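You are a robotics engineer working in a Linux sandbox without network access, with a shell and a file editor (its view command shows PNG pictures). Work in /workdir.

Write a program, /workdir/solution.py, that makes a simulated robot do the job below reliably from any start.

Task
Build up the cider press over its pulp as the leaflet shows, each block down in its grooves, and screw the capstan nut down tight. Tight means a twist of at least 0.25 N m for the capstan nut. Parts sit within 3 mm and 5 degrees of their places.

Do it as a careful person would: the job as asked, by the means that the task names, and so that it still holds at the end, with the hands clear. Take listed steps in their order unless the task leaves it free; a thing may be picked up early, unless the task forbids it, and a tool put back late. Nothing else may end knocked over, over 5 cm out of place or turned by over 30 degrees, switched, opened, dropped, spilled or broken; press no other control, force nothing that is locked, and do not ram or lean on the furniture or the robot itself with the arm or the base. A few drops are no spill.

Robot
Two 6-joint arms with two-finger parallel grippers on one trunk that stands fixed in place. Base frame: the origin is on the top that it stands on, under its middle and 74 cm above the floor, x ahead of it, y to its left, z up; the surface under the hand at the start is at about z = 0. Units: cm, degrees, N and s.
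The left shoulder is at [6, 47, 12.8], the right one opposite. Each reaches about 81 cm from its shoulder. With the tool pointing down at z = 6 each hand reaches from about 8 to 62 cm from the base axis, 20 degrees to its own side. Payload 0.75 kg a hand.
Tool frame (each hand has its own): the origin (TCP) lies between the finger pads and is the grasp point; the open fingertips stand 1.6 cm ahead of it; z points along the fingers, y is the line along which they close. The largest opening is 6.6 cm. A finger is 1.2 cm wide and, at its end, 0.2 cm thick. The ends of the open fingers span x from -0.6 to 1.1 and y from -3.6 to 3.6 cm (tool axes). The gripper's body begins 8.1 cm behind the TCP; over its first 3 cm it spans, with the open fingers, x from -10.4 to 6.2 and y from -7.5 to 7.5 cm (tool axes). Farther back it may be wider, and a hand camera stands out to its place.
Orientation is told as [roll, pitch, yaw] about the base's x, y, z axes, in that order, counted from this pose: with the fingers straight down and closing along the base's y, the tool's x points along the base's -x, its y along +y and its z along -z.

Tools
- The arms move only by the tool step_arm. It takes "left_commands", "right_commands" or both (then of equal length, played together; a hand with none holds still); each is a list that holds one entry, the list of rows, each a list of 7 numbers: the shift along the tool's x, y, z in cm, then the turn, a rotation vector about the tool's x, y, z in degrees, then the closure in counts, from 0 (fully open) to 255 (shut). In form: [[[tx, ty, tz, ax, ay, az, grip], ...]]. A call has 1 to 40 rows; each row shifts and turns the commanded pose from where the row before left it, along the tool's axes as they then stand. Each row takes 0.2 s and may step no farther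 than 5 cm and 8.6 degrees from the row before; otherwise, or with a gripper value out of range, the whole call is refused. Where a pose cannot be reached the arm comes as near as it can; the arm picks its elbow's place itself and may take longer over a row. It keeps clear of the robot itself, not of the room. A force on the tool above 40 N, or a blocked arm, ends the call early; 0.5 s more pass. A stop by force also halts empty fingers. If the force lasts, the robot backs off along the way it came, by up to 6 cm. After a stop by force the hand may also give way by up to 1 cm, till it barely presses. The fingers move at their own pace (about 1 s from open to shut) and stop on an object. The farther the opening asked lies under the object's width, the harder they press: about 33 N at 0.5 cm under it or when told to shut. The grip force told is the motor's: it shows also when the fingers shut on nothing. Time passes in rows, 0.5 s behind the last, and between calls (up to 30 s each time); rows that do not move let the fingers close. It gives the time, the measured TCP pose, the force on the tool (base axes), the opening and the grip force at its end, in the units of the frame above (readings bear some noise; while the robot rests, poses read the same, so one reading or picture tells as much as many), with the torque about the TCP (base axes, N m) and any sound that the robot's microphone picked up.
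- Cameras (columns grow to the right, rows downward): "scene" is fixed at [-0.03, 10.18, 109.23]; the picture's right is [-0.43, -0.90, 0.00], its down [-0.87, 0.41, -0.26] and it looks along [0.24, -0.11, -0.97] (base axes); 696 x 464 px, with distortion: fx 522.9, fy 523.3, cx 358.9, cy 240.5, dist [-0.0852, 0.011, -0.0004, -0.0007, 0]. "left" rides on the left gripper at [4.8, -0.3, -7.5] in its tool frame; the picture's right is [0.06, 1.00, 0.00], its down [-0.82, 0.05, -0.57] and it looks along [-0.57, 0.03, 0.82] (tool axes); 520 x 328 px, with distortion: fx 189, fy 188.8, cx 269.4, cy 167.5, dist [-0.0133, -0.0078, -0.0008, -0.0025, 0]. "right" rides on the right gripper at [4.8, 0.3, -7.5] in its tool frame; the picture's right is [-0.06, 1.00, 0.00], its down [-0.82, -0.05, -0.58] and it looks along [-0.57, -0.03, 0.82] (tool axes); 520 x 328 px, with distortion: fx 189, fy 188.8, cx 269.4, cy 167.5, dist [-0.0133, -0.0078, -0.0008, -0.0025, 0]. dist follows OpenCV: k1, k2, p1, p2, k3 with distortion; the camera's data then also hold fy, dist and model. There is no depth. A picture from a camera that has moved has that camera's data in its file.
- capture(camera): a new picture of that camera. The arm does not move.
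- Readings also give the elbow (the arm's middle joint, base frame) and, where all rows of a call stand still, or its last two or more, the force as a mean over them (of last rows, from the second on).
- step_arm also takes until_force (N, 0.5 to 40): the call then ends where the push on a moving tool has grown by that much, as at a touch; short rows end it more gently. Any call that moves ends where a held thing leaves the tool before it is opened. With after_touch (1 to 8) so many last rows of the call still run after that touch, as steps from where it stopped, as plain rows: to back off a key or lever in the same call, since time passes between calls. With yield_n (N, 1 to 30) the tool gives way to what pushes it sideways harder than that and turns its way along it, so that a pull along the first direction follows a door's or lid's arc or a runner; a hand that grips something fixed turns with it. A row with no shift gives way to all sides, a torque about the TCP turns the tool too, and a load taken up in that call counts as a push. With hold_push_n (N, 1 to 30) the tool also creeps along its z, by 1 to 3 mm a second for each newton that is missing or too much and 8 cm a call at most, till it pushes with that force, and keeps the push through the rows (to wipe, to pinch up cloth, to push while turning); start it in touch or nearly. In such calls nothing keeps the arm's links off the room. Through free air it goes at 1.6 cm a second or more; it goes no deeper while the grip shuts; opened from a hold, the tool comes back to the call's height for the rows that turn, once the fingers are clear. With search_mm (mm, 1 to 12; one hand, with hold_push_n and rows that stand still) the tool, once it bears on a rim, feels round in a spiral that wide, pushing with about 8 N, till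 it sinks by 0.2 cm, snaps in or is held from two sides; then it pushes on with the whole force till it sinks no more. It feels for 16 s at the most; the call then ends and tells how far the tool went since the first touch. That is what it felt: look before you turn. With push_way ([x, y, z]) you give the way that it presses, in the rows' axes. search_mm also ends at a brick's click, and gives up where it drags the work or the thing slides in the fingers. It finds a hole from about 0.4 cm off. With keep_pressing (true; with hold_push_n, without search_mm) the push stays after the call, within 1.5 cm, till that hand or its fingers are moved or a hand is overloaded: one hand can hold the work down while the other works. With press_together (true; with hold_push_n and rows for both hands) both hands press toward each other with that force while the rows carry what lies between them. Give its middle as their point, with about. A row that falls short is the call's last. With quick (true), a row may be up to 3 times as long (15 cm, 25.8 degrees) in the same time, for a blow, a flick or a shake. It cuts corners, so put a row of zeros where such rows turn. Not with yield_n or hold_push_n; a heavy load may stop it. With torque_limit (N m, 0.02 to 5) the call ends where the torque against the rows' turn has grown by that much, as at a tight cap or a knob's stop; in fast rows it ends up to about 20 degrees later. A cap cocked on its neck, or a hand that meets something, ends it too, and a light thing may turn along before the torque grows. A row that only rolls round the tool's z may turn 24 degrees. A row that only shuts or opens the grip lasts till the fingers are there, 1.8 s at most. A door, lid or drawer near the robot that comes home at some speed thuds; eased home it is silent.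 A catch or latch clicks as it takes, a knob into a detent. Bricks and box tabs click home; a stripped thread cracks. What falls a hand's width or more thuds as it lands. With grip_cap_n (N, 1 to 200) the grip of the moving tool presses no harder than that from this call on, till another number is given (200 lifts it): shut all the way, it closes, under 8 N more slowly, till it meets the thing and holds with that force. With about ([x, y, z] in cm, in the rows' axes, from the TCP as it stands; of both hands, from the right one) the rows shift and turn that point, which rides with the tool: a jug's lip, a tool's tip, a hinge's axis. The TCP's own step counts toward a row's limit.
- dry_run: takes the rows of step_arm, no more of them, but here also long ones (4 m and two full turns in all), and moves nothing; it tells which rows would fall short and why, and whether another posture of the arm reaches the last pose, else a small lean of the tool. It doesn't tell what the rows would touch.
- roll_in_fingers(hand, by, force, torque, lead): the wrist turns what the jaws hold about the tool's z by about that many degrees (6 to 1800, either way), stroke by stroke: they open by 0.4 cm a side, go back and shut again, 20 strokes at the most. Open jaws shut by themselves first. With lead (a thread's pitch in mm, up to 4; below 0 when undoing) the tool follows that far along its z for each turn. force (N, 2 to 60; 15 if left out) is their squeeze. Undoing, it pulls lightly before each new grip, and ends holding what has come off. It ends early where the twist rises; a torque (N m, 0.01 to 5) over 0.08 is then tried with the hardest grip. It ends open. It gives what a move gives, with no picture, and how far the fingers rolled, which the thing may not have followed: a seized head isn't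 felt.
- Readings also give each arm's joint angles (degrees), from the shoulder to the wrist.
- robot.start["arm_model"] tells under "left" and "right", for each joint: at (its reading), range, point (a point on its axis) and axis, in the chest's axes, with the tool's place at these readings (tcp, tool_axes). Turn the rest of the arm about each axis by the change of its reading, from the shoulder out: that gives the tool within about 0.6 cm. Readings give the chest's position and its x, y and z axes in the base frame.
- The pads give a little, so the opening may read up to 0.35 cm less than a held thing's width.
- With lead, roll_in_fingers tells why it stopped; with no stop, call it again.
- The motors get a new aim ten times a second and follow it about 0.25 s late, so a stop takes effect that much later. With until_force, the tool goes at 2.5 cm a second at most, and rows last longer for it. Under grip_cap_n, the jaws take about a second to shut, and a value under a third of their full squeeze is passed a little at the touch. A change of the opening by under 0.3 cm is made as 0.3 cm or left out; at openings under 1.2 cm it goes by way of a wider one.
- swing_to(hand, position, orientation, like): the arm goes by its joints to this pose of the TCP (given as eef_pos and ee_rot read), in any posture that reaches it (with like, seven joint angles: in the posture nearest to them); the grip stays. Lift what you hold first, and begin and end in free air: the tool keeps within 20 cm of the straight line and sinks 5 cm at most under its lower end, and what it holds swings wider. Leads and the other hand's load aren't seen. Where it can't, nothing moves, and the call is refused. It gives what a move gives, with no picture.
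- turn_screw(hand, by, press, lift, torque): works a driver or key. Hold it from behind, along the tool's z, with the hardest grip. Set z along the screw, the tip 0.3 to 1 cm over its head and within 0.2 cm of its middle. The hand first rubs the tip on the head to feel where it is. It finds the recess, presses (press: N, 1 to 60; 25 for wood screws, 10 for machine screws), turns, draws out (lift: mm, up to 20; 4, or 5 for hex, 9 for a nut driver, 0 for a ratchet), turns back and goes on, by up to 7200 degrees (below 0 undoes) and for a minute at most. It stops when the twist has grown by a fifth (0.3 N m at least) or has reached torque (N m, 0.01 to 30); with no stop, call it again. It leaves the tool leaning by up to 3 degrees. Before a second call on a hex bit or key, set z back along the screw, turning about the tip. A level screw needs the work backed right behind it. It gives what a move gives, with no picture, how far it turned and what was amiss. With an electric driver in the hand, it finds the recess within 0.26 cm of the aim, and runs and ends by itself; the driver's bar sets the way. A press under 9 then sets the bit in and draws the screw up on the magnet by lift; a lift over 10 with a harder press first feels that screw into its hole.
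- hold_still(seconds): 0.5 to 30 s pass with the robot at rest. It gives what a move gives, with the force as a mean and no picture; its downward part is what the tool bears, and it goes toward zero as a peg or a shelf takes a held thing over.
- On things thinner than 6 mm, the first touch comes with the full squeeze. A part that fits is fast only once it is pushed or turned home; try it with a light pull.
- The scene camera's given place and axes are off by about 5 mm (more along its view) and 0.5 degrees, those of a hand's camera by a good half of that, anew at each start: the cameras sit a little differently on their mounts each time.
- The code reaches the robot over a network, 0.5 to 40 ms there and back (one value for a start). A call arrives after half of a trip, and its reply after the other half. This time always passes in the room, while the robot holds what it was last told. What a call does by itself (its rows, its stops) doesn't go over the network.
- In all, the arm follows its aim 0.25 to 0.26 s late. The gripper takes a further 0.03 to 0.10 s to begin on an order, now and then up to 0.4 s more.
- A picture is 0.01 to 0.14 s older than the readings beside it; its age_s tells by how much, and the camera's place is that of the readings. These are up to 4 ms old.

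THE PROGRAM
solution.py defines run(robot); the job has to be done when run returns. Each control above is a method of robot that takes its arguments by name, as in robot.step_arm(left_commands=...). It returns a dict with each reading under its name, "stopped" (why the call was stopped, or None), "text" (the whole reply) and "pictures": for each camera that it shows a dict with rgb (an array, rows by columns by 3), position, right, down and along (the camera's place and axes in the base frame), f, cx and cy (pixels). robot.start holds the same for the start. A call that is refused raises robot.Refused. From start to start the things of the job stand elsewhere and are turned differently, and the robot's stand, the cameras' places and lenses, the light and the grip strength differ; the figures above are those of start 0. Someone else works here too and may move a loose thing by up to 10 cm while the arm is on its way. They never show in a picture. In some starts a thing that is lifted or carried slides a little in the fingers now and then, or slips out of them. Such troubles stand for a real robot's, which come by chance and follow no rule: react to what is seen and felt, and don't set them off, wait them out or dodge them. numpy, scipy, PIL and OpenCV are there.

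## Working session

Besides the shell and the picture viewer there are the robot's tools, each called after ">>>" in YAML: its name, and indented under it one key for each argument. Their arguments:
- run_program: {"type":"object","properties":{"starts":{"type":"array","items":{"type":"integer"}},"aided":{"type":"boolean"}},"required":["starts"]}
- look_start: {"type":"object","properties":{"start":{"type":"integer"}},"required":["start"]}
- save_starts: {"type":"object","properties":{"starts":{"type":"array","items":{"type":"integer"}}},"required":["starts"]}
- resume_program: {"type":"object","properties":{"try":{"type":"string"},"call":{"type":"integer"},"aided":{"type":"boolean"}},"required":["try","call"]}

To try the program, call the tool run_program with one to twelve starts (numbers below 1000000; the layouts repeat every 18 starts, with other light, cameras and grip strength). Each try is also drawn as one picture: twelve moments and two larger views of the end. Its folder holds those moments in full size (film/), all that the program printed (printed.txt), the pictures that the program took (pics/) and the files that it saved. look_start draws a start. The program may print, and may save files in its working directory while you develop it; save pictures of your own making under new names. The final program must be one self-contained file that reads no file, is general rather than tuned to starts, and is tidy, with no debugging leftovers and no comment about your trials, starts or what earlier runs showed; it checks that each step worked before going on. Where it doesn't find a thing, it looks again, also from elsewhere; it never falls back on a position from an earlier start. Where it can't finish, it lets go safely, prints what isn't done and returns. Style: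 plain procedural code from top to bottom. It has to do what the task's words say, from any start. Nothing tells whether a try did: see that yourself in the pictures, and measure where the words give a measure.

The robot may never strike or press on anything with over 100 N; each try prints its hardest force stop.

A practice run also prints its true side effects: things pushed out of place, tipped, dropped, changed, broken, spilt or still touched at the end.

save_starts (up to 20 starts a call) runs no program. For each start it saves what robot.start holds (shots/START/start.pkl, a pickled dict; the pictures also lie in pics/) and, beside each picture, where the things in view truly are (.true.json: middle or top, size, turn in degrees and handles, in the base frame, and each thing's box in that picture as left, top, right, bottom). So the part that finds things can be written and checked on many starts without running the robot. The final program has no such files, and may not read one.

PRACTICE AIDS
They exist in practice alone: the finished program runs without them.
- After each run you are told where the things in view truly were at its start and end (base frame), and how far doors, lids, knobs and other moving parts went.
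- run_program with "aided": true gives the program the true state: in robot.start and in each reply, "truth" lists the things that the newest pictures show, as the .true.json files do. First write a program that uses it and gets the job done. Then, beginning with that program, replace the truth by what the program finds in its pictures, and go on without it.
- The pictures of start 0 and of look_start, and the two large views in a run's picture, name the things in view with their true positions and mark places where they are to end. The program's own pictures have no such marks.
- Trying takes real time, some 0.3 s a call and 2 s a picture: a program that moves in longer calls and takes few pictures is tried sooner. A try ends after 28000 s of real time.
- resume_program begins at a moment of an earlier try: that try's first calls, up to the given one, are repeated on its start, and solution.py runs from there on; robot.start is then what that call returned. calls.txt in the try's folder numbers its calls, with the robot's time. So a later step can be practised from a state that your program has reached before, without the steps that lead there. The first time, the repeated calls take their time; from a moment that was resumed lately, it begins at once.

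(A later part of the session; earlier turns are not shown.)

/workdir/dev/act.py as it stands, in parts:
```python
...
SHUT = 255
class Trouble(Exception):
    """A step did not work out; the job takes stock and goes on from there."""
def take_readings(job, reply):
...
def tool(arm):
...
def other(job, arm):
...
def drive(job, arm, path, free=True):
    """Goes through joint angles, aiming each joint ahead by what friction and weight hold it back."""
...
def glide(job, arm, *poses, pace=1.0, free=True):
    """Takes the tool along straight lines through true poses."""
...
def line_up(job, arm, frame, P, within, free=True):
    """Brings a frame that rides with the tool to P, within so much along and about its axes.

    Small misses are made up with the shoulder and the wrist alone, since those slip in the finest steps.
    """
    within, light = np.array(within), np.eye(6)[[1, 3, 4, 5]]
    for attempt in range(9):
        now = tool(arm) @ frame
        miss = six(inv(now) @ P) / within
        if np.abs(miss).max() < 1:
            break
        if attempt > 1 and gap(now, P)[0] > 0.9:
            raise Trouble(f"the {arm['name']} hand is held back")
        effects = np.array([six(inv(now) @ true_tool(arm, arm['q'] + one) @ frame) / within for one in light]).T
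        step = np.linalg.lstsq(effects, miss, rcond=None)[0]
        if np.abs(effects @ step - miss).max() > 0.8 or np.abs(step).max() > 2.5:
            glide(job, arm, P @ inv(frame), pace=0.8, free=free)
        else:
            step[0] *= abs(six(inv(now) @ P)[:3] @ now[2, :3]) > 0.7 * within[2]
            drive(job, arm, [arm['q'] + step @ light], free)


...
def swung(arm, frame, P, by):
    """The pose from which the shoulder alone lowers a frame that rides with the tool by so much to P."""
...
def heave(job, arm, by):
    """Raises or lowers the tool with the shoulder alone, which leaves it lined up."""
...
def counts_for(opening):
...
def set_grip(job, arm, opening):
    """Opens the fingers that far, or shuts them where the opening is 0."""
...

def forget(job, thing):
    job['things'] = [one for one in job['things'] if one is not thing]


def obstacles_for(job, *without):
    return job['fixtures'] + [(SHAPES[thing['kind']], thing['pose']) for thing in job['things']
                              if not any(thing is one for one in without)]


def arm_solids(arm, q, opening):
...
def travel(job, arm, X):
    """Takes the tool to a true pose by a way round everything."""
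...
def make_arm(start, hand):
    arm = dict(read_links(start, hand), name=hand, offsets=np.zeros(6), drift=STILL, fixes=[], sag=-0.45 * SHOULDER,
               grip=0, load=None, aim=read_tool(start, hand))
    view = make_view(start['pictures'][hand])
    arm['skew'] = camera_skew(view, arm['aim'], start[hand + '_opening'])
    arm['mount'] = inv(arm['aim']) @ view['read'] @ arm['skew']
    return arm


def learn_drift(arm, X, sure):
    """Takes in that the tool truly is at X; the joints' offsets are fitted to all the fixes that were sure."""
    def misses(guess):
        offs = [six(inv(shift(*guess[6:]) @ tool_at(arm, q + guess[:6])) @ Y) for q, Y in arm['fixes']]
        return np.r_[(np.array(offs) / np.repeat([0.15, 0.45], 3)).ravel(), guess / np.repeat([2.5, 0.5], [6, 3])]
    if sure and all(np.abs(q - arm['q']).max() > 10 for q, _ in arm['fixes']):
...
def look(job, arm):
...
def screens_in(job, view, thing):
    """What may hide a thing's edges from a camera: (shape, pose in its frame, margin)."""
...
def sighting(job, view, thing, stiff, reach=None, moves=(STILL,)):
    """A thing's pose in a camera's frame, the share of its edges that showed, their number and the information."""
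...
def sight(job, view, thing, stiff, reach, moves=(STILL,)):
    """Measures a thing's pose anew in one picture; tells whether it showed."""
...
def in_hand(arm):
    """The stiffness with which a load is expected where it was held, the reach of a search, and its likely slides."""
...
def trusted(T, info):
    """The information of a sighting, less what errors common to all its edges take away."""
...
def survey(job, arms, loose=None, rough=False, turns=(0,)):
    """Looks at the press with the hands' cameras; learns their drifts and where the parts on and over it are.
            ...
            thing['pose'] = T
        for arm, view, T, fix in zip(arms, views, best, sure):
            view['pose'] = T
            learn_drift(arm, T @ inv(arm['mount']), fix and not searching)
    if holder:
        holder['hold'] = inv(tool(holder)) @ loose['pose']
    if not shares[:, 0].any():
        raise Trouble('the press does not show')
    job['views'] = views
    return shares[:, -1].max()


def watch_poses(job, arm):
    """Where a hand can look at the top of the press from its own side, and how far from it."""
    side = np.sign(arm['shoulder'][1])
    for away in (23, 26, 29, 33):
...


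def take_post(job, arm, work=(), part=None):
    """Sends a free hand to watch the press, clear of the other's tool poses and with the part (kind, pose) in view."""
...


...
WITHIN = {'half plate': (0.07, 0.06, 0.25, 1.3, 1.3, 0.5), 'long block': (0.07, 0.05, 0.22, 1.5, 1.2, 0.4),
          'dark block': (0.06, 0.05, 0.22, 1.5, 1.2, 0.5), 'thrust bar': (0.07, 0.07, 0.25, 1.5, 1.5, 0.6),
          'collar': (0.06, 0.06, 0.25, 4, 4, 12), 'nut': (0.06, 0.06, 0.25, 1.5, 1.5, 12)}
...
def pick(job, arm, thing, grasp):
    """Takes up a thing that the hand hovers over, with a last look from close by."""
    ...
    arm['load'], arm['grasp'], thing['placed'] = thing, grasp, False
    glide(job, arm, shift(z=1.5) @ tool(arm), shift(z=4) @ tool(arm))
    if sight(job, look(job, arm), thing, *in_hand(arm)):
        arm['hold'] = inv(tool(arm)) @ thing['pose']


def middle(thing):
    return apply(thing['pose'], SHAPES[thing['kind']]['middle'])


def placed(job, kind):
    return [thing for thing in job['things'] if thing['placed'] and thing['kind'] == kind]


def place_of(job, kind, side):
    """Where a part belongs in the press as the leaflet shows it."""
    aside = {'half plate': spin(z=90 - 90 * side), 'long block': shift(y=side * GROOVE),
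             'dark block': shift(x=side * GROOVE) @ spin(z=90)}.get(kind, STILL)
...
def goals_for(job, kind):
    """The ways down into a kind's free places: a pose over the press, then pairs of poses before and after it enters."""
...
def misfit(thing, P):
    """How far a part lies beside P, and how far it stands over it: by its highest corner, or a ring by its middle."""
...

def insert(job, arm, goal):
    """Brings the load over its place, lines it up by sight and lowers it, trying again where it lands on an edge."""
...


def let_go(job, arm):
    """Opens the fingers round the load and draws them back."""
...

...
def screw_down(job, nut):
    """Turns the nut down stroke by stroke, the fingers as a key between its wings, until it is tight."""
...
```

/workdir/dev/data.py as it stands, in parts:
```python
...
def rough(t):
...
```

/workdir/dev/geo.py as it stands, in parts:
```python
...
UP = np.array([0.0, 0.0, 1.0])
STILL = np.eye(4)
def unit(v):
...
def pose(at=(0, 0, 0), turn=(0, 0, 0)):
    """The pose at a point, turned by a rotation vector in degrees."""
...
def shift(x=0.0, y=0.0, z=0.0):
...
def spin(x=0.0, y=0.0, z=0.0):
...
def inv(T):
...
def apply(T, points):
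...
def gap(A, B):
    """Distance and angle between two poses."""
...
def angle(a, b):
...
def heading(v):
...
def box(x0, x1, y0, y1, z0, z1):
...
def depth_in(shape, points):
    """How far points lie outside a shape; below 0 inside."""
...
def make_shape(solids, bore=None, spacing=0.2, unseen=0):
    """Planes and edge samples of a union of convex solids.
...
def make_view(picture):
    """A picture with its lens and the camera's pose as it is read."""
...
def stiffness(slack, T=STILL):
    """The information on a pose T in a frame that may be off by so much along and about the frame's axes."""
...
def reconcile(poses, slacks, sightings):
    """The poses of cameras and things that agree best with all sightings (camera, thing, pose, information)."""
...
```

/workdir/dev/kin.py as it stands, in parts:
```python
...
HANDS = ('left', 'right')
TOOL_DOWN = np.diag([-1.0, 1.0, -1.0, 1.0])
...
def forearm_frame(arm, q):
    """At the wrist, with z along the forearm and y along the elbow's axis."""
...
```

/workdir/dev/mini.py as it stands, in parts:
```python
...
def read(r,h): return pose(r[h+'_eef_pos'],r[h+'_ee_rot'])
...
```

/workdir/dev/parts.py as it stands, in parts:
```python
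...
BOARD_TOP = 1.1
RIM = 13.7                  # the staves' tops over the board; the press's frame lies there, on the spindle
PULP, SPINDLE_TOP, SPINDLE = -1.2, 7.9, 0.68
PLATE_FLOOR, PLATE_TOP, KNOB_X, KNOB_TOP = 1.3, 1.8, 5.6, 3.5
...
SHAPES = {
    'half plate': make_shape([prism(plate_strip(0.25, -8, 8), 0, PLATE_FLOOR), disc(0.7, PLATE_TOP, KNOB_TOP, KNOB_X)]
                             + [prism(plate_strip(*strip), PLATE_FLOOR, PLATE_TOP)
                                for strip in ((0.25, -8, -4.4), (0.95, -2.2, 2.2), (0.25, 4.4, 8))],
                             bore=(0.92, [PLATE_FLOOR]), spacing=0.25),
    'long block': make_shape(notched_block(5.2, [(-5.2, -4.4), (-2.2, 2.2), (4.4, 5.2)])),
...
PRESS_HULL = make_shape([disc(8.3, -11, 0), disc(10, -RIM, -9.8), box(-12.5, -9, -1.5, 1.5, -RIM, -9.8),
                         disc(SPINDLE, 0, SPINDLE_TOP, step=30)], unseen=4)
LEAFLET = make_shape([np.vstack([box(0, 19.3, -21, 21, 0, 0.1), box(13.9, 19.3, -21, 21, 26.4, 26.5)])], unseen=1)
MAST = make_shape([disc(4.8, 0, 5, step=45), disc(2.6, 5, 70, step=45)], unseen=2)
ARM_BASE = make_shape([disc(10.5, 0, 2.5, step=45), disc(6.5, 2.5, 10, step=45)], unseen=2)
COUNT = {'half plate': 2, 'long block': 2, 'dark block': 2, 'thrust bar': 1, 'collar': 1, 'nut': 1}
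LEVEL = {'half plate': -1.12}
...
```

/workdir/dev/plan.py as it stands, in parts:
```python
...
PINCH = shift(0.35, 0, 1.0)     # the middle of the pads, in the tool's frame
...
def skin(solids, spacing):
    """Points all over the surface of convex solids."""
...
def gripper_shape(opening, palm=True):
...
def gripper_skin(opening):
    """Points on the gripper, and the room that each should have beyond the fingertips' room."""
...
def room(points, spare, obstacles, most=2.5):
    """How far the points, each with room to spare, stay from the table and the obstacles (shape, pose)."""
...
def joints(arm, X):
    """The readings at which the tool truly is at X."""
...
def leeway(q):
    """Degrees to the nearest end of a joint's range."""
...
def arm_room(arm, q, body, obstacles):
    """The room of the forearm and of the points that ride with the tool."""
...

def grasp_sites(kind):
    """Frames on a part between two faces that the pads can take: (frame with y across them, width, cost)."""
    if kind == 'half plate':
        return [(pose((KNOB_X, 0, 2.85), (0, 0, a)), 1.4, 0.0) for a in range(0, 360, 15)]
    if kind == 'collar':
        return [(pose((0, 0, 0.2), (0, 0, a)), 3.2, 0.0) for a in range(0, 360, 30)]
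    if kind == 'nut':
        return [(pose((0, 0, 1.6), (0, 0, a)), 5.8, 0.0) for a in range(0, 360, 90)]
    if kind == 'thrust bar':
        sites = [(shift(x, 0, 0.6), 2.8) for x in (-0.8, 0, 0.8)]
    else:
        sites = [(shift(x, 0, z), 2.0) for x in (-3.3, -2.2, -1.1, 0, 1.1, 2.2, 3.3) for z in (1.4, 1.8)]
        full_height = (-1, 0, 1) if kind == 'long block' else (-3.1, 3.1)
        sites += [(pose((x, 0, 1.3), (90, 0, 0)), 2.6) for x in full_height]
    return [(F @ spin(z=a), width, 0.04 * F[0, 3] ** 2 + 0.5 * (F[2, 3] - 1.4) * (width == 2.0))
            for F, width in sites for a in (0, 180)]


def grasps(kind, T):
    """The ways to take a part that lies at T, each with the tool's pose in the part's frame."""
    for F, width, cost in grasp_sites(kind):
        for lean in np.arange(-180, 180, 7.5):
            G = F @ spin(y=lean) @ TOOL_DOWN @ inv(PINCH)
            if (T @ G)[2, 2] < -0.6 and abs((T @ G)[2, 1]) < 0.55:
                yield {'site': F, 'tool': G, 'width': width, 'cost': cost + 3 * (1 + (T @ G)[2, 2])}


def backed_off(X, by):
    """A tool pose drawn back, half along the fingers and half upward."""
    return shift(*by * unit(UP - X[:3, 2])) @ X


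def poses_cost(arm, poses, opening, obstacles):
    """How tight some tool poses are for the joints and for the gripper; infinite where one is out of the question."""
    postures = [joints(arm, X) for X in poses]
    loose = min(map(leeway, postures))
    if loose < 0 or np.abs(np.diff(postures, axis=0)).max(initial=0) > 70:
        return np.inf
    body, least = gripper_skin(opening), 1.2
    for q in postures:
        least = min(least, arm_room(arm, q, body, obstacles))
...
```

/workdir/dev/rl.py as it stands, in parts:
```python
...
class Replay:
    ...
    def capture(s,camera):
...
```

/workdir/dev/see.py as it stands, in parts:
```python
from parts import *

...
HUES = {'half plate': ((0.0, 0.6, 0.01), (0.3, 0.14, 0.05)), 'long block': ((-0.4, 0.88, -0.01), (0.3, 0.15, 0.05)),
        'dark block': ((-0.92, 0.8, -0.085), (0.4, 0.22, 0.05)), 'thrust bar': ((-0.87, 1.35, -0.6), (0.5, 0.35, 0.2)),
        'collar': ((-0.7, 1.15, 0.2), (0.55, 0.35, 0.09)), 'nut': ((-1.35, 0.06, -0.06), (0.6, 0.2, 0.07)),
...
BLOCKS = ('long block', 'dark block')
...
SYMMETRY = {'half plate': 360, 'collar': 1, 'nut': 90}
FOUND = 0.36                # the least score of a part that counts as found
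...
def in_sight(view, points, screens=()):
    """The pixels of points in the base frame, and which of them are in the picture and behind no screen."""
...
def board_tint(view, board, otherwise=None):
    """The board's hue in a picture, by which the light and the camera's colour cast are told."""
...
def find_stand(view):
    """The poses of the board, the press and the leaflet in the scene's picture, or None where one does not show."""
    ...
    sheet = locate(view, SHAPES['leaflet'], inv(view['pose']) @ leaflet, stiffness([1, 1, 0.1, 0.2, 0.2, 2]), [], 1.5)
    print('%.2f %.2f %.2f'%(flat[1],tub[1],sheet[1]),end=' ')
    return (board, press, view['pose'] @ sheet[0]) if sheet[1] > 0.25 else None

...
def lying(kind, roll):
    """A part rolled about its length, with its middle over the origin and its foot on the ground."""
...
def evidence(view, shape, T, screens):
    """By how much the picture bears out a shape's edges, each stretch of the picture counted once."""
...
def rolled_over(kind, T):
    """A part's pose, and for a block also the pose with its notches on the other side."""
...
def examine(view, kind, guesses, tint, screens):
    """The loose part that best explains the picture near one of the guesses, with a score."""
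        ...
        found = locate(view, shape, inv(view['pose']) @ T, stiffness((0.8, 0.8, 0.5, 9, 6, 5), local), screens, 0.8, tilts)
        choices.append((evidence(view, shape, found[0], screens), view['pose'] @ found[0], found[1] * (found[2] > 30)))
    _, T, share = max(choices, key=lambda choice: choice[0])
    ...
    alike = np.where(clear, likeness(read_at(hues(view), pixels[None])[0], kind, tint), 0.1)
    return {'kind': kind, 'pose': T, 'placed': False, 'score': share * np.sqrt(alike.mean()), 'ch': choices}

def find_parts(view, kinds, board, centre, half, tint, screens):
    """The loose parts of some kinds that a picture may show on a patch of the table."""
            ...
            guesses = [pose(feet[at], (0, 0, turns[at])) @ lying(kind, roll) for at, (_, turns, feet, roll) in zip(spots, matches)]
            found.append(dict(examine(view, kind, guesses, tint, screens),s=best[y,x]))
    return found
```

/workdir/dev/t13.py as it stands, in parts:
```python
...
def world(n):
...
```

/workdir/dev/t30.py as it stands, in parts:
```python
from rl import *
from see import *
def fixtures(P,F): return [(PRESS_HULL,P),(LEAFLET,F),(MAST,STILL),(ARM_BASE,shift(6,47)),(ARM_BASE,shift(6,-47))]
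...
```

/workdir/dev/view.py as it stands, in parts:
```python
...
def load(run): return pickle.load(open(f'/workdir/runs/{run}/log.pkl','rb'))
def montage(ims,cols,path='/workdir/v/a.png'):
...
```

View /workdir/v/a.png

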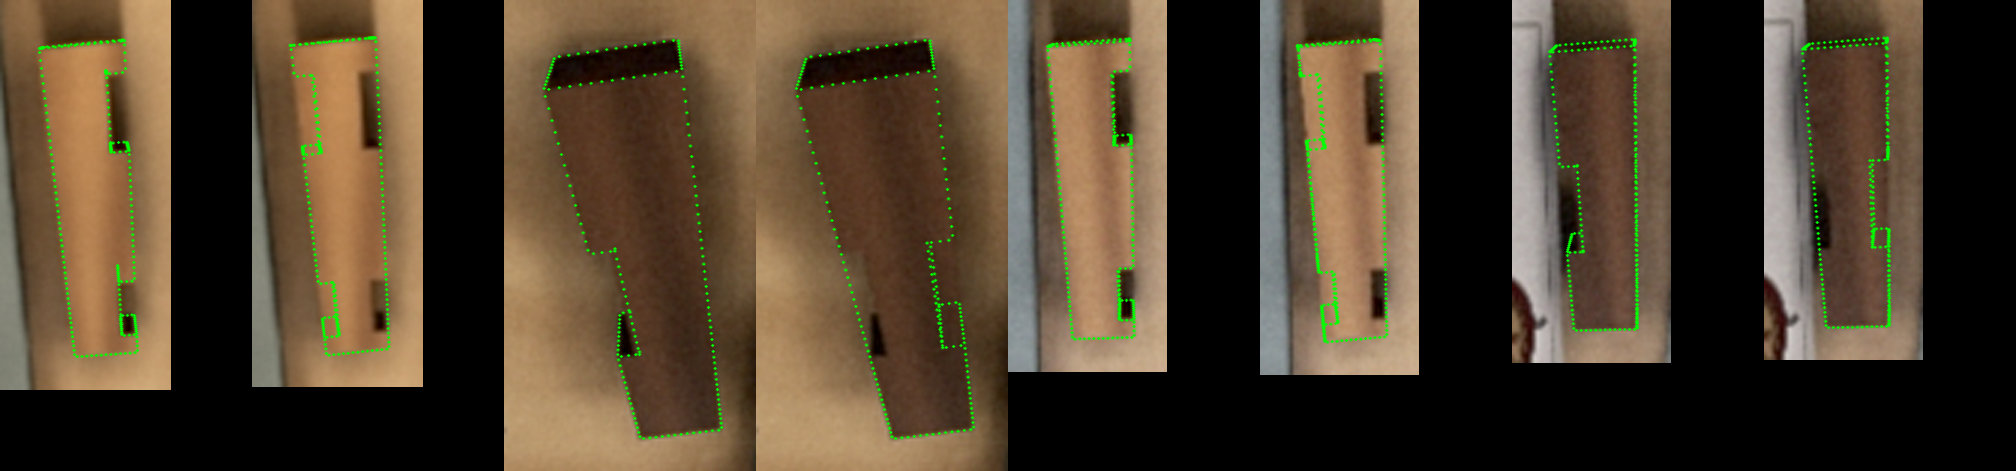

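```bash
cd /workdir/dev; export OPENBLAS_NUM_THREADS=1; cp act.py old/act2.py; cp plan.py old/plan2.py; python3 - <<'E'
s=open('see.py').read()
s=s.replace("""    print('%.2f %.2f %.2f'%(flat[1],tub[1],sheet[1]),end=' ')
""","")
s=s.replace(", 'ch': choices}","}").replace("found.append(dict(examine(view, kind, guesses, tint, screens),s=best[y,x]))","found.append(examine(view, kind, guesses, tint, screens))")
s=s.replace("""        choices.append((evidence(view, shape, found[0], screens), view['pose'] @ found[0], found[1] * (found[2] > 30)))""",
"""        odds = evidence(view, shape, found[0], screens) - 1.5 * (T[2, 2] < -0.5)
        choices.append((odds, view['pose'] @ found[0], found[1] * (found[2] > 30)))""")
open('see.py','w').write(s)

s=open('plan.py').read()
s=s.replace("from parts import *","from see import *")
a=s.index("def grasp_sites")
s=s[:a]+'''def grasp_sites(kind):
    """Frames on a part between two faces that the pads can take: (frame with y across them, width, cost)."""
    if kind == 'half plate':
        return [(pose((KNOB_X, 0, 2.85), (0, 0, a)), 1.4, 0.0) for a in range(0, 360, 15)]
    if kind == 'collar':
        return [(pose((0, 0, z), (0, 0, a)), 3.2, 3 * (z - 0.2)) for a in range(0, 360, 30) for z in (0.2, 0.85)]
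    if kind == 'nut':
        return [(pose((0, 0, z), (0, 0, a)), 5.8, z - 1.6) for a in range(0, 360, 90) for z in (1.6, 2.0)]
    if kind == 'thrust bar':
        sites = [(shift(x, 0, z), 2.8, z - 0.6) for x in (-0.8, 0, 0.8) for z in (0.6, 1.05)]
    else:
        sites = [(shift(x, 0, z), 2.0, 0.5 * (z - 1.4)) for x in (-3.3, -2.2, -1.1, 0, 1.1, 2.2, 3.3) for z in (1.4, 1.8)]
        full_height = (-1, 0, 1) if kind == 'long block' else (-2.6, 2.6)
        sites += [(pose((x, y, 1.3), (90, 0, 0)), 2.6, 2 * abs(y)) for x in full_height for y in (-0.8, -0.3, 0, 0.3, 0.8)]
    return [(F @ spin(z=a), width, cost + 0.04 * F[0, 3] ** 2) for F, width, cost in sites for a in (0, 180)]


def grasps(kind, T):
    """The ways to take a part that lies at T, each with the tool's pose in the part's frame and its opening."""
    for F, width, cost in grasp_sites(kind):
        for lean in np.arange(-180, 180, 7.5):
            G = F @ spin(y=lean) @ TOOL_DOWN @ inv(PINCH)
            upward = (T @ G)[2, :3]
            if upward[2] < -0.6 and abs(upward[1]) < 0.55 and apply(inv(G), SHAPES[kind]['corners'])[:, 2].min() > -5.8:
                for opening, extra in {min(6.6, width + 1.3): 1.5, min(6.6, width + 2.6): 0.0}.items():
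                    yield {'site': F, 'tool': G, 'width': width, 'opening': opening, 'cost': cost + extra + 3 * (1 + upward[2])}


def backed_off(X, by):
    """A tool pose drawn back, half along the fingers and half upward."""
    return shift(*by * unit(UP - X[:3, 2])) @ X


def poses_cost(arm, poses, opening, obstacles):
    """How tight some tool poses are for the joints and for the gripper; infinite where one is out of the question."""
    postures = []
    for X in poses:
        postures.append(joints(arm, X))
        if leeway(postures[-1]) < 0 or np.abs(postures[-1] - postures[0]).max() > 70:
            return np.inf
    body, least = gripper_skin(opening), 1.2
    for q in postures[::-1]:
        least = min(least, arm_room(arm, q, body, obstacles))
        if least < 0.12:
            return np.inf
    return 0.5 / least + 3 * max(0, 1 - min(map(leeway, postures)) / 18) ** 2


def taking_cost(arm, T, grasp, obstacles):
    X = T @ grasp['tool']
    return poses_cost(arm, [backed_off(X, 7), backed_off(X, 2.5), X], grasp['opening'], obstacles)


def best_goal(arm, G, width, goals, obstacles):
    """The cost and the easiest of some goals for a part in whose frame the tool is at G.

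    A goal lists poses of the part, from the one over its place down to its place.
    """
    best = (np.inf, None)
    for goal in goals:
        X = goal[-1] @ G
        if X[2, 2] < -0.55 and best[0] > 0.45:
            cost = poses_cost(arm, [P @ G for P in goal[:-1]] + [backed_off(X, 3), X], min(6.6, width + 1.3), obstacles)
            best = (cost, goal) if cost < best[0] else best
    return best


def best_move(arms, T, choices, goals, obstacles):
    """The best hand, grasp and goal to bring a part from T to one of the goals, or None."""
    best, least = None, np.inf
    for grasp in sorted(choices, key=lambda grasp: grasp['cost']):
        for arm in arms:
            cost = grasp['cost'] + 0.15 * max(0, -T[1, 3] * np.sign(arm['shoulder'][1]))
            if cost + 1.0 < least and any((goal[-1] @ grasp['tool'])[2, 2] < -0.55 for goal in goals):
                cost += taking_cost(arm, T, grasp, obstacles)
                if cost + 0.55 < least:
                    more, goal = best_goal(arm, grasp['tool'], grasp['width'], goals, obstacles)
                    if cost + more < least:
                        best, least = (arm, grasp, goal), cost + more
    return best
'''
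open('plan.py','w').write(s)

s=open('act.py').read()
s=s.replace("""def forget(job, thing):
    job['things'] = [one for one in job['things'] if one is not thing]
""","""def middle(thing):
    return apply(thing['pose'], SHAPES[thing['kind']]['middle'])


def forget(job, thing):
    job['things'] = [one for one in job['things'] if one is not thing]
    job['lost'] = middle(thing)
""")
s=s.replace("""def middle(thing):
    return apply(thing['pose'], SHAPES[thing['kind']]['middle'])


def placed(""","def placed(")
s=s.replace("""def obstacles_for(job, *without):
    return job['fixtures'] + [(SHAPES[thing['kind']], thing['pose']) for thing in job['things']
                              if not any(thing is one for one in without)]
""","""def obstacles_for(job, without=None):
    return job['fixtures'] + [(SHAPES[thing['kind']], thing['pose']) for thing in job['things'] if thing is not without]
""")
s=s.replace("guess / np.repeat([2.5, 0.5], [6, 3])","guess / np.repeat([2.5, 0.8], [6, 3])")
s=s.replace("    job['views'] = views\n","")
a=s.index("def watch_poses"); b=s.index("def take_post")
s=s[:a]+'''def eye_pose(arm, target, around, height, away, aside=20):
    """The tool's pose whose camera looks at a point from a bearing, an elevation and a distance, past the fingertips."""
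    line = pose(target, (0, 0, around - 180)) @ spin(y=height - 90) @ shift(z=away)
    return line @ spin(y=aside) @ TOOL_DOWN @ shift(*-arm['mount'][:3, 3])


def watch_poses(job, arm):
    """Where a hand can look at the top of the press from its own side, and how far from it."""
    side, top = np.sign(arm['shoulder'][1]), apply(job['press']['pose'], (0, 0, 2.5))
    for away in (23, 26, 29, 33):
        for around in (65, 80, 95, 110, 125):
            for height in (28, 38):
                yield eye_pose(arm, top, around * side, height, away), away


'''+s[b:]
a=s.index("    glide(job, arm, shift(z=1.5) @ tool(arm), shift(z=4) @ tool(arm))"); b=s.index("def placed(")
s=s[:a]+'''    glide(job, arm, shift(z=1.5) @ tool(arm), shift(z=4) @ tool(arm))
    regard_load(job, arm)


def regard_load(job, arm):
    """Measures how the load sits in the fingers, and for a block that lay on its side where its notches are."""
    thing, view = arm['load'], look(job, arm)
    if sight(job, view, thing, *in_hand(arm)):
        if arm['grasp']['width'] == 2.6:
            case = view, SHAPES[thing['kind']], screens_in(job, view, thing)
            thing['pose'] = max(rolled_over(thing['kind'], thing['pose']),
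                                key=lambda T: evidence(*case[:2], inv(view['pose']) @ T, case[2]))
        arm['hold'] = inv(tool(arm)) @ thing['pose']


'''+s[b:]
a=s.index("def insert("); b=s.index("def let_go(")
s=s[:a]+'''def get_ready(job, arm, goal, stage):
    """Lines the load up for a stage of its way down; gives that way anew, as the parts under it are seen to lie."""
    kind = arm['load']['kind']
    goal = min(goals_for(job, kind), key=lambda one: sum(gap(one[-1], goal[-1])))
    entry = 0.75 if goal[stage + 1][2, 3] > job['press']['pose'][2, 3] + SPINDLE_TOP - 1 else 0.25
    ready = swung(arm, arm['hold'], shift(z=entry) @ goal[stage + 1], (goal[stage] - goal[stage + 1])[2, 3] - entry)
    threaded = stage > 1
    line_up(job, arm, arm['hold'], ready, WITHIN[kind] + np.array([0.15, 0.15, 0, 0, 0, 0]) * threaded, not threaded)
    return goal


def insert(job, arm, goal):
    """Brings the load over its place, lines it up by sight and lowers it, trying again where it lands on an edge."""
    thing, both = arm['load'], [arm, other(job, arm)]
    kind = thing['kind']
    take_post(job, both[1], [P @ inv(arm['hold']) for P in goal], (kind, goal[-1]))
    travel(job, arm, goal[0] @ inv(arm['hold']))
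    survey(job, both, thing, rough=True)
    for stage in range(1, len(goal) - 1, 2):
        get_ready(job, arm, goal, stage)
        survey(job, both, thing)
        for attempt in range(10):
            goal = get_ready(job, arm, goal, stage)
            heave(job, arm, (goal[stage + 1] - thing['pose'])[2, 3] - 0.15)
            survey(job, both, thing)
            beside, over = misfit(thing, goal[stage + 1])
            job['notes'].append('%.2f/%.2f' % (beside, over))
            if over < 0.3 and beside < (0.11 + 0.025 * attempt if COUNT[kind] == 2 else 0.25):
                break
            heave(job, arm, max(0.5, (goal[stage] - thing['pose'])[2, 3]))
        else:
            raise Trouble(f'the {kind} does not go in')
    if kind == 'collar':
        glide(job, arm, shift(*(goal[-1] - thing['pose'])[:3, 3]) @ tool(arm), pace=0.5, free=False)


def set_down(job, arm, goal):
    """Puts the load on the board, lowering it until the hand no longer follows."""
    travel(job, arm, goal[0] @ inv(arm['hold']))
    regard_load(job, arm)
    P = min(rolled_over(arm['load']['kind'], goal[-1]), key=lambda T: gap(T, arm['load']['pose'])[1])
    line_up(job, arm, arm['hold'], swung(arm, arm['hold'], P, 1.3), (0.4, 0.4, 0.4, 1.2, 1.2, 1.2))
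    heave(job, arm, (P - arm['load']['pose'])[2, 3])
    for _ in range(3):
        before = tool(arm)[2, 3]
        heave(job, arm, -0.5)
        if before - tool(arm)[2, 3] < 0.2:
            break
    drive(job, arm, [arm['q']], free=False)


'''+s[b:]
open('act.py','w').write(s)
E
cat > job.py <<'E'
from act import *

# ---------------------------------------------------------------- keeping track of the loose parts

UPPER_ARM = make_shape([box(-6, 7, -5, 5, -33, 5)], unseen=1)
TABLE = (27, 50)            # half the patch round the board that is searched
SWEEP = [None] + [(x, side * y) for y in (26, 10) for side in (-1, 1) for x in (-11, 12)]


def loose(job, kind=None):
    return [thing for thing in job['things'] if not thing['placed'] and kind in (None, thing['kind'])]


def park(job, outward=18):
    """Swings both hands out to the sides, where they hide nothing."""
    for arm in job['arms']:
        out = pose(arm['shoulder'] * (1, 1, 0), (0, 0, outward * np.sign(arm['shoulder'][1])))
        travel(job, arm, out @ shift(23, 0, 30) @ TOOL_DOWN)


def look_down(job):
    """A picture from the scene's camera."""
    view = make_view(job['robot'].capture(camera='scene')['pictures']['scene'])
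    return dict(view, camera='scene', pose=job.get('overhead', view['pose']))


def find_press(job):
    """Finds the board, the press and the leaflet, with the arms first here and then there."""
    for outward, camera in ((18, None), (70, None), (-35, 0), (-35, 1)):
        park(job, outward)
        view = look_down(job) if camera is None else look(job, job['arms'][camera])
        stand = find_stand(view)
        if stand:
            job['board'], job['press'] = ({'kind': kind, 'pose': T, 'placed': True} for kind, T in zip(('board', 'press'), stand))
            job['fixtures'] = list(zip((SHAPES['board'], PRESS_HULL, LEAFLET), stand)) + job['fixtures']
            job['tint'] = board_tint(view, stand[0])
            if camera is None:
                job['overhead'] = view['pose']
            return take_stock(job, view, stand[0][:2, 3], TABLE)
    raise Trouble('the press is not to be seen')


def blinds(job, view):
    """What hides the table from a camera: (shape, pose in its frame, margin)."""
    solids = job['fixtures'][1:] + [(SHAPES[thing['kind']], thing['pose']) for thing in job['things'] if thing['placed']]
    solids = [(shape, T, -0.3) for shape, T in solids]
    for arm in job['arms']:
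        if arm['name'] == view['camera']:
            solids.append((gripper_shape(arm['opening'] + 0.2, False), tool(arm), 0.2))
        else:
            elbow = forearm_frame(arm, arm['q']) @ shift(z=-arm['fore']) @ spin(y=-arm['q'][2])
            solids += [(shape, T, 0.8) for shape, T in arm_solids(arm, arm['q'], arm['opening']) + [(UPPER_ARM, elbow)]]
    return [(shape, inv(view['pose']) @ T, margin) for shape, T, margin in solids]


def overlap(one, another):
    return np.mean(depth_in(SHAPES[one['kind']], apply(inv(one['pose']) @ another['pose'], SHAPES[another['kind']]['core'])) < 0.3)


def take_stock(job, view, centre, half):
    """Brings the list of loose parts up to date from a picture of a patch of the table; gives those that it shows."""
    screens, tint = blinds(job, view), board_tint(view, job['board']['pose'], job['tint'])
    kinds = [kind for kind in LEVEL if len(placed(job, kind)) < COUNT[kind]]
    fresh, unseen = find_parts(view, kinds, job['board']['pose'], centre, half, tint, screens), []
    for thing in loose(job):
        clear = in_sight(view, apply(thing['pose'], SHAPES[thing['kind']]['core']), screens)[1].mean()
        if clear > 0.7 and (np.abs(middle(thing)[:2] - centre) < half).all():
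            fresh.append(examine(view, thing['kind'], [thing['pose']], tint, screens))
        else:
            unseen.append(thing)
    kept = [thing for thing in job['things'] if thing['placed']]
    for thing in sorted(fresh + unseen, key=lambda one: -one['score'] - 0.05 * any(one is new for new in fresh)):
        if (thing['score'] > FOUND and sum(one['kind'] == thing['kind'] for one in kept) < COUNT[thing['kind']]
                and all(max(overlap(one, thing), overlap(thing, one)) < 0.25 for one in kept)):
            kept.append(thing)
    job['things'] = kept
    for thing in loose(job, 'thrust bar') + loose(job, 'collar'):
        job['rests'].setdefault(thing['kind'], thing['pose'])
    return [thing for thing in kept if any(thing is new for new in fresh)]


def look_about(job, arm, centre, half):
    """Takes stock with a hand's camera, whose pose is first mended by the edges of the board and the press."""
    view, things = look(job, arm), [job['board'], job['press']]
    slack, sightings = np.repeat([0.7, 1.5], 3), []
    for k, thing in enumerate(things):
        T, share, count, info = sighting(job, view, thing, stiffness(slack, inv(view['pose']) @ thing['pose']), 3)
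        if share > 0.45 and count > (25, 150)[k]:
            sightings.append((0, k + 1, T, trusted(T, info)))
    view['pose'] = reconcile([view['pose']] + [thing['pose'] for thing in things], [slack] + [[0.1] * 6] * 2, sightings)[0]
    learn_drift(arm, view['pose'] @ inv(arm['mount']), False)
    return take_stock(job, view, centre, half)


def make_way(job, arm, work):
    """Sends the other hand off if it is near tool poses that this one needs."""
    partner = other(job, arm)
    solids = [solid for X in work for solid in arm_solids(arm, joints(arm, X), 6.6)]
    if arm_room(partner, partner['q'], gripper_skin(6.6), solids) < 2.4:
        take_post(job, partner, work)


def look_over(job, spot):
    """Looks down at a spot on the table with the hand on that side."""
    arm, obstacles = job['arms'][spot[1] < 0], obstacles_for(job)
    bearing, arm['grip'] = heading(arm['shoulder'] - spot), 0
    poses = [eye_pose(arm, spot, bearing + around, height, away, 14) for away in (30, 36) for height in (75, 62, 50)
             for around in job['dice'].uniform(-60, 60, 4)]
    costs = [poses_cost(arm, [shift(z=-3) @ X], 6.6, obstacles) + 0.02 * k for k, X in enumerate(poses)]
    if min(costs) < np.inf:
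        make_way(job, arm, [poses[np.argmin(costs)]])
        travel(job, arm, poses[np.argmin(costs)])
        look_about(job, arm, spot[:2], (17, 17))


def seek(job, kind):
    """Looks for a part where one was last lost, then in turn from overhead and with the hands all over the table."""
    if job['lost'] is not None:
        spot, job['lost'] = job['lost'] * (1, 1, 0) + 2 * UP, None
        look_over(job, spot)
    for _ in SWEEP:
        if loose(job, kind):
            return
        place, job['sweeps'] = SWEEP[job['sweeps'] % len(SWEEP)], job['sweeps'] + 1
        if place is None:
            park(job)
            take_stock(job, look_down(job), job['board']['pose'][:2, 3], TABLE)
        else:
            look_over(job, apply(job['board']['pose'], (*place, 1)))
    if not loose(job, kind):
        raise Trouble(f'no {kind} is to be seen')


# ---------------------------------------------------------------- the job


def resting_goals(job, thing, on_end):
    """Ways to put a part on a free patch of the board: upright, or on end with its notches toward a shoulder."""
    kind, board = thing['kind'], job['board']['pose']
    obstacles = obstacles_for(job, thing)[1:] + [(SHAPES[one], shift(z=-1) @ T) for one, T in job['rests'].items()]
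    spots = [apply(board, (x, y, 0)) for x in range(-9, 10, 3) for y in range(-33, 34, 3)]
    free = [room(spot[None] + UP, np.array([-9.0]), obstacles, 16) - 9 for spot in spots]
    costs = [0.1 * abs(spot[1] - 18 * np.sign(middle(thing)[1])) - clear + job['dice'].uniform() for spot, clear in zip(spots, free)]
    goals = []
    for spot in (spots[k] for k in np.argsort(costs)[:8]):
        toward = heading(job['arms'][spot[1] < 0]['shoulder'] - spot)
        if on_end:
            stance = shift(z=SHAPES[kind]['high'][0]) @ spin(y=90) @ shift(*-SHAPES[kind]['middle'])
            poses = [pose(spot, (0, 0, toward + a)) @ stance @ spin(z=end) for a in (0, -25, 25) for end in (0, 180)]
        else:
            poses = [pose(spot, (0, 0, toward + a)) @ lying(kind, 0) for a in range(0, 360, 30)]
        body = skin(SHAPES[kind]['solids'], 1.5)
        goals += [[shift(z=3) @ P, P] for P in poses if room(apply(P, body), np.full(len(body), -1.0), obstacles) > 2.0]
    return goals


def ways_on(job, thing):
    """The lists of goals for a part, the best first: its place in the press, or a rest from which to take it anew."""
    yield goals_for(job, thing['kind'])
    yield resting_goals(job, thing, False)
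    if thing['kind'] in BLOCKS:
        yield resting_goals(job, thing, True)


def choose_move(job, thing):
    """The hand, grasp and goal for a part; the more went wrong with its kind, the more the grasp is left to chance."""
    chance = min(job['troubles'], 3)
    choices = [dict(grasp, cost=grasp['cost'] + job['dice'].uniform(0, chance)) for grasp in grasps(thing['kind'], thing['pose'])]
    for goals in ways_on(job, thing):
        move = best_move(job['arms'], thing['pose'], choices, goals, obstacles_for(job, thing))
        if move:
            return move
    forget(job, thing)
    raise Trouble(f"no hand can take the {thing['kind']} as it lies")


def settle(job, arm, thing, fresh):
    """Shifts the hand's height and all that it has just seen, so that a part on the table rests on it."""
    foot = apply(thing['pose'], SHAPES[thing['kind']]['corners'])[:, 2].min()
    levels = np.array([0, BOARD_TOP] + [BOARD_TOP + 1] * (thing['kind'] in job['rests']))
    level = levels[np.abs(levels - foot).argmin()]
    if abs(level - foot) < 1.2:
        arm['drift'] = shift(z=level - foot) @ arm['drift']
        for one in fresh:
            one['pose'] = shift(z=level - foot) @ one['pose']


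def approach(job, kind):
    """Brings a hand over a part of a kind, looking again and choosing anew until it lies as the grasp needs it."""
    for _ in range(6):
        if not loose(job, kind):
            seek(job, kind)
        thing = max(loose(job, kind), key=lambda one: one['score'] + one.get('visited', 0))
        arm, grasp, goal = choose_move(job, thing)
        X, arm['grip'] = thing['pose'] @ grasp['tool'], counts_for(grasp['opening'])
        make_way(job, arm, [backed_off(X, 7), X])
        travel(job, arm, backed_off(X, 7))
        fresh = look_about(job, arm, middle(thing)[:2], (14, 14))
        seen = min((one for one in fresh if one['kind'] == kind), key=lambda one: gap(one['pose'], thing['pose'])[0], default=None)
        if seen is None:
            forget(job, thing)
            job['sweeps'] += not loose(job, kind) and job['sweeps'] % len(SWEEP) == 0
            continue
        settle(job, arm, seen, fresh)
        alike = (seen['pose'] @ spin(z=a) for a in range(0, 360, SYMMETRY.get(kind, 180)))
        seen.update(pose=min(alike, key=lambda T: gap(T, thing['pose'])[1]), visited=1)
        moved, turned = gap(seen['pose'], thing['pose'])
        if moved < 2.5 and turned < 17 and taking_cost(arm, seen['pose'], grasp, obstacles_for(job, seen)) < np.inf:
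            return arm, seen, grasp
    raise Trouble(f'the {kind} does not lie as it seemed')


def choose_goal(job, arm, ways):
    """The number of the first list of goals that the load can reach as it is held, and the easiest goal in it."""
    for number, goals in enumerate(ways):
        goal = best_goal(arm, inv(arm['hold']), arm['grasp']['width'], goals, obstacles_for(job, arm['load']))[1]
        if goal:
            return number, goal
    raise Trouble(f"the {arm['load']['kind']} cannot be put anywhere as it is held")


def check_place(job, arm, thing):
    """Looks whether a part that was let go in the press is where it belongs, and books it as placed if so."""
    kind = thing['kind']
    if not survey(job, [arm, other(job, arm)], thing):
        forget(job, thing)
        raise Trouble(f'the {kind} does not show in the press')
    T = inv(job['press']['pose']) @ thing['pose']
    places = [place_of(job, kind, side) @ spin(z=a) for side in (1, -1) for a in range(0, 360, SYMMETRY.get(kind, 180))]
    beside, over = misfit(thing, min(places, key=lambda P: sum(gap(P, thing['pose']))))
    job['notes'].append('-> %.2f/%.2f' % (beside, over))
    if kind == 'nut':
        thing['placed'] = beside < 0.4 and T[2, 3] < SPINDLE_TOP - 0.3
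    else:
        thing['placed'] = beside < 0.26 and over < 0.3
        if thing['placed']:
            thing['pose'] = job['press']['pose'] @ pose((*T[:2, 3], LEVEL[kind]), (0, 0, heading(T[:3, 0])))
    if not thing['placed']:
        raise Trouble(f'the {kind} lies {beside:.1f} cm beside and {over:.1f} cm over its place')


def bring(job, kind):
    """Takes a part of a kind one move on: into the press, or to where it can be taken better."""
    arm, thing, grasp = approach(job, kind)
    pick(job, arm, thing, grasp)
    number, goal = choose_goal(job, arm, ways_on(job, thing))
    if number == 0:
        insert(job, arm, goal)
        let_go(job, arm)
        check_place(job, arm, thing)
    else:
        make_way(job, arm, [P @ inv(arm['hold']) for P in goal])
        set_down(job, arm, goal)
        let_go(job, arm)


def get_clear(job, arm):
    """Frees a hand after trouble: a load is lifted clear and put on the board, empty fingers open and draw back."""
    thing = arm['load']
    if thing is None:
        if arm['grip'] == SHUT:
            set_grip(job, arm, max(arm['opening'] + 1.2, 3))
        if arm_room(arm, arm['q'], gripper_skin(arm['opening']), obstacles_for(job)) < 2:
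            glide(job, arm, backed_off(tool(arm), 4.5))
        return
    over = inv(job['press']['pose']) @ thing['pose']
    threaded = np.hypot(*over[:2, 3]) < 1 and COUNT[thing['kind']] == 1
    glide(job, arm, shift(z=max(2, (SPINDLE_TOP + 1.5 - over[2, 3]) * threaded)) @ tool(arm))
    goal = choose_goal(job, arm, list(ways_on(job, thing))[1:])[1]
    make_way(job, arm, [P @ inv(arm['hold']) for P in goal])
    set_down(job, arm, goal)
    let_go(job, arm)


def next_step(job):
    """Does the next thing that the leaflet asks for."""
    for arm in job['arms']:
        if job['troubled']:
            get_clear(job, arm)
    job['troubled'] = False
    if job['press'] is None:
        find_press(job)
        for arm in job['arms']:
            take_post(job, arm)
    kind = next((kind for kind in LEVEL if len(placed(job, kind)) < COUNT[kind]), None)
    if kind is None:
        job['twist'] = screw_down(job, placed(job, 'nut')[0])
        return
    before = len(placed(job, kind))
    bring(job, kind)
    job['troubles'] *= len(placed(job, kind)) == before


def new_job(robot):
    arms = [make_arm(robot.start, hand) for hand in HANDS]
    fixtures = [(MAST, STILL)] + [(ARM_BASE, shift(*arm['shoulder'][:2])) for arm in arms]
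    job = {'robot': robot, 'arms': arms, 'dice': np.random.default_rng(0), 'fixtures': fixtures, 'press': None, 'things': [],
           'rests': {}, 'lost': None, 'sweeps': 0, 'troubles': 0, 'troubled': False, 'twist': None, 'notes': []}
    take_readings(job, robot.start)
    return job
E
cat > t32.py <<'E'
# offline kinematic run of the planner over the layouts
from data import *
from job import *
from t13 import world
def fake(n):
    s=pickle.load(open(f'/workdir/shots/{n}/start.pkl','rb'))
    class R: start=s
    job=new_job(R); arms,T=world(n); P=[(rough(t)[0],rough(t)[1],t) for t in T if rough(t)[1]]
    press=[p[1][0] for p in P if p[0]=='press'][0]; board=shift(z=-RIM)@press
    v=make_view(s['pictures']['scene']); lf=[pose([*t['centre'][:2],0],[0,0,t['yaw']+90])@shift(-9.65) for t in T if 'leaflet' in t['name']] or [{5:pose([55.5,5.8,0],[0,0,3.1]),8:pose([54.1,6.9,0])}[n]]
    job['board'],job['press']=({'kind':k,'pose':X,'placed':True} for k,X in(('board',board),('press',press)))
    job['fixtures']=[(SHAPES['board'],board),(PRESS_HULL,press),(LEAFLET,lf[0])]+job['fixtures']
    job['things']=[dict(kind=k,pose=W[0],placed=False,score=.6,tilt=t['tilt']) for k,W,t in P if k in LEVEL]
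    for t in job['things']:
        if t['kind'] in('thrust bar','collar'): job['rests'][t['kind']]=t['pose']
    return job
if __name__=='__main__':
  for n in map(int,sys.argv[1:]):
    job=fake(n); out=[]
    for kind in LEVEL:
        for th in loose(job,kind):
            for k in range(4):
                t0=time.time()
                try: arm,g,goal=choose_move(job,th)
                except Trouble as e: out.append('NONE(%s %s t%d)'%(kind,middle(th).round(),th['tilt'])); job['things'].append(th); goal=goals_for(job,kind)[0]; th['pose']=goal[-1]; th['placed']=True; break
                final=len(goal)>2; X=goal[-1]@g['tool']
                out.append('%s%s%s%d/%d%s:%ds'%(kind[0],arm['name'][0].upper(),'' if final else '*',angle(-(th['pose']@g['tool'])[:3,2],UP),angle(-X[:3,2],UP),'n'*(g['opening']<min(6.5,g['width']+2)),time.time()-t0)); th['pose']=goal[-1]
                if final: th['placed']=True; break
    print(n,len(job['things']),*out,flush=True)
E
(python3 t32.py 0 1 2 3 4 5 6 7 8 > /tmp/a.txt 2>&1 & python3 t32.py 9 10 11 12 13 14 15 16 17 > /tmp/b.txt 2>&1; wait); cat /tmp/a.txt /tmp/b.txt
```

```text
0 9 hL7/7:0s hL30/30:4s lR22/22:7s lR30/30:9s dR7/7:7s dR15/15:6s tL30/30:2s cR30/30:7s nR22/22:0s
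1 9 hL7/7:0s hL30/30:2s lR22/22:3s lR37/37:6s dR7/7:3s dR15/15:2s tL30/30:1s cR30/30:5s nR22/22:0s
2 9 hL7/7:0s hL30/30:2s lR22/22:3s lR37/37:7s dR7/7:5s dR15/15:2s tL30/30:1s cR30/30:5s nR22/22:1s
Traceback (most recent call last):
  File "/workdir/dev/t32.py", line 24, in <module>
    try: arm,g,goal=choose_move(job,th)
                    ~~~~~~~~~~~^^^^^^^^
  File "/workdir/dev/job.py", line 169, in choose_move
    for goals in ways_on(job, thing):
                 ~~~~~~~^^^^^^^^^^^^
  File "/workdir/dev/job.py", line 160, in ways_on
    yield resting_goals(job, thing, False)
          ~~~~~~~~~~~~~^^^^^^^^^^^^^^^^^^^
  File "/workdir/dev/job.py", line 146, in resting_goals
    toward = heading(job['arms'][spot[1] < 0]['shoulder'] - spot)
                     ~~~~~~~~~~~^^^^^^^^^^^^^
TypeError: list indices must be integers or slices, not numpy.bool
Traceback (most recent call last):
  File "/workdir/dev/t32.py", line 24, in <module>
    try: arm,g,goal=choose_move(job,th)
                    ~~~~~~~~~~~^^^^^^^^
  File "/workdir/dev/job.py", line 169, in choose_move
    for goals in ways_on(job, thing):
                 ~~~~~~~^^^^^^^^^^^^
  File "/workdir/dev/job.py", line 160, in ways_on
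    yield resting_goals(job, thing, False)
          ~~~~~~~~~~~~~^^^^^^^^^^^^^^^^^^^
  File "/workdir/dev/job.py", line 146, in resting_goals
    toward = heading(job['arms'][spot[1] < 0]['shoulder'] - spot)
                     ~~~~~~~~~~~^^^^^^^^^^^^^
TypeError: list indices must be integers or slices, not numpy.bool
```

```bash
cd /workdir/dev; export OPENBLAS_NUM_THREADS=1; sed -i "s/job\['arms'\]\[spot\[1\] < 0\]/job['arms'][int(spot[1] < 0)]/" job.py
(python3 t32.py 3 4 5 6 7 8 10 11 > /tmp/a.txt 2>&1 & python3 t32.py 9 12 13 14 15 16 17 > /tmp/b.txt 2>&1; wait); cat /tmp/a.txt /tmp/b.txt
```

```text
Traceback (most recent call last):
  File "/workdir/dev/t32.py", line 24, in <module>
    try: arm,g,goal=choose_move(job,th)
                    ~~~~~~~~~~~^^^^^^^^
  File "/workdir/dev/job.py", line 169, in choose_move
    for goals in ways_on(job, thing):
                 ~~~~~~~^^^^^^^^^^^^
  File "/workdir/dev/job.py", line 159, in ways_on
    yield goals_for(job, thing['kind'])
          ~~~~~~~~~^^^^^^^^^^^^^^^^^^^^
  File "/workdir/dev/act.py", line 417, in goals_for
    seats = [seat(job, kind, side) for side in (1, -1)[:COUNT[kind]]]
             ~~~~^^^^^^^^^^^^^^^^^
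  File "/workdir/dev/act.py", line 405, in seat
    along = unit(ends[0] - ends[1])
                           ~~~~^^^
IndexError: list index out of range
9 9 hL15/15:1s hL30/30:3s lR*37/52n:3s lR*0/0:3s lR*0/0:4s lR52/37:3s lR37/37:10s dR7/7:8s NONE(dark block [ 52. -13.   1.] t90) tL30/30:3s cR30/30:9s nR22/22:1s
12 9 hL7/7:1s hL37/37:5s lR22/22:6s lR30/30:8s NONE(dark block [18.  2.  1.] t0) dR7/7:3s tL30/30:3s cR30/30:9s nR22/22:2s
13 9 hL7/7:0s hL30/30:3s lR22/22:5s lR30/30:9s dR7/7:7s dR15/15:3s tL30/30:2s cR30/30:6s nR22/22:0s
Traceback (most recent call last):
  File "/workdir/dev/t32.py", line 24, in <module>
    try: arm,g,goal=choose_move(job,th)
                    ~~~~~~~~~~~^^^^^^^^
  File "/workdir/dev/job.py", line 169, in choose_move
    for goals in ways_on(job, thing):
                 ~~~~~~~^^^^^^^^^^^^
  File "/workdir/dev/job.py", line 159, in ways_on
    yield goals_for(job, thing['kind'])
          ~~~~~~~~~^^^^^^^^^^^^^^^^^^^^
  File "/workdir/dev/act.py", line 417, in goals_for
    seats = [seat(job, kind, side) for side in (1, -1)[:COUNT[kind]]]
             ~~~~^^^^^^^^^^^^^^^^^
  File "/workdir/dev/act.py", line 405, in seat
    along = unit(ends[0] - ends[1])
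                           ~~~~^^^
IndexError: list index out of range
```

```bash
cd /workdir/dev; export OPENBLAS_NUM_THREADS=1; cat > t33.py <<'E'
from t32 import *
ims=[]
for n in (3,5,9,12,14,16):
    job=fake(n); im=np.full((300,450,3),255,np.uint8)
    def px(p): return np.c_[225-p[:,1]*4.5,300-(p[:,0]-4)*4.5].astype(np.int32)
    for (s,T),c in [(f,(150,150,150)) for f in job['fixtures']]+[((SHAPES[t['kind']],t['pose']),(255,0,0) if t['tilt']>60 else (0,150,0) if t['tilt'] else (0,0,255)) for t in job['things']]:
        for so in s['solids']: cv2.polylines(im,[cv2.convexHull(px(apply(T,so)))],True,c,1)
    cv2.putText(im,str(n),(5,20),0,.7,(0,0,0),2); ims.append(im)
    print(n,[(t['kind'][0],middle(t).round(1).tolist(),int(heading(t['pose'][:3,0])),t['tilt']) for t in job['things'] if 'block' in t['kind']],job['fixtures'][2][1][:2,3])
montage(ims,3)
E
python3 t33.py
```

```text
3 [('l', [16.0, 1.3, 1.0], 94, 90), ('l', [44.4, -26.2, 2.4], 90, 0), ('d', [26.5, -22.0, 2.4], 0, 0), ('d', [47.3, -7.7, 2.4], 104, 0)] [52.55 11.5 ]
5 [('l', [17.6, -33.5, 1.3], 88, 0), ('l', [37.2, -38.3, 2.4], 140, 0), ('d', [26.0, -43.4, 1.0], 10, 90), ('d', [45.4, -21.0, 2.4], 156, 0)] [55.5  5.8]
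9 [('l', [16.6, -2.1, 1.0], -85, 90), ('l', [36.4, -23.0, 2.4], -39, 0), ('d', [17.4, -26.8, 2.1], 5, 10), ('d', [51.9, -13.1, 1.0], 93, 90)] [53.75  1.67]
12 [('l', [23.3, -18.0, 2.4], 104, 0), ('l', [47.3, -25.4, 2.4], -134, 0), ('d', [17.5, 1.9, 1.3], 93, 0), ('d', [33.3, -18.5, 2.4], -63, 0)] [52.26  4.11]
14 [('l', [15.7, -14.0, 1.0], 99, 90), ('l', [46.3, -27.1, 2.4], -73, 0), ('d', [26.5, -25.2, 2.4], -24, 0), ('d', [46.0, -14.0, 2.4], 159, 0)] [54.76 -4.99]
16 [('l', [17.5, -12.9, 2.4], 7, 0), ('l', [39.9, -27.4, 2.4], -71, 0), ('d', [19.2, -20.9, 2.4], 67, 0), ('d', [43.0, 0.5, 2.4], -71, 0)] [49.25 -2.23]
```

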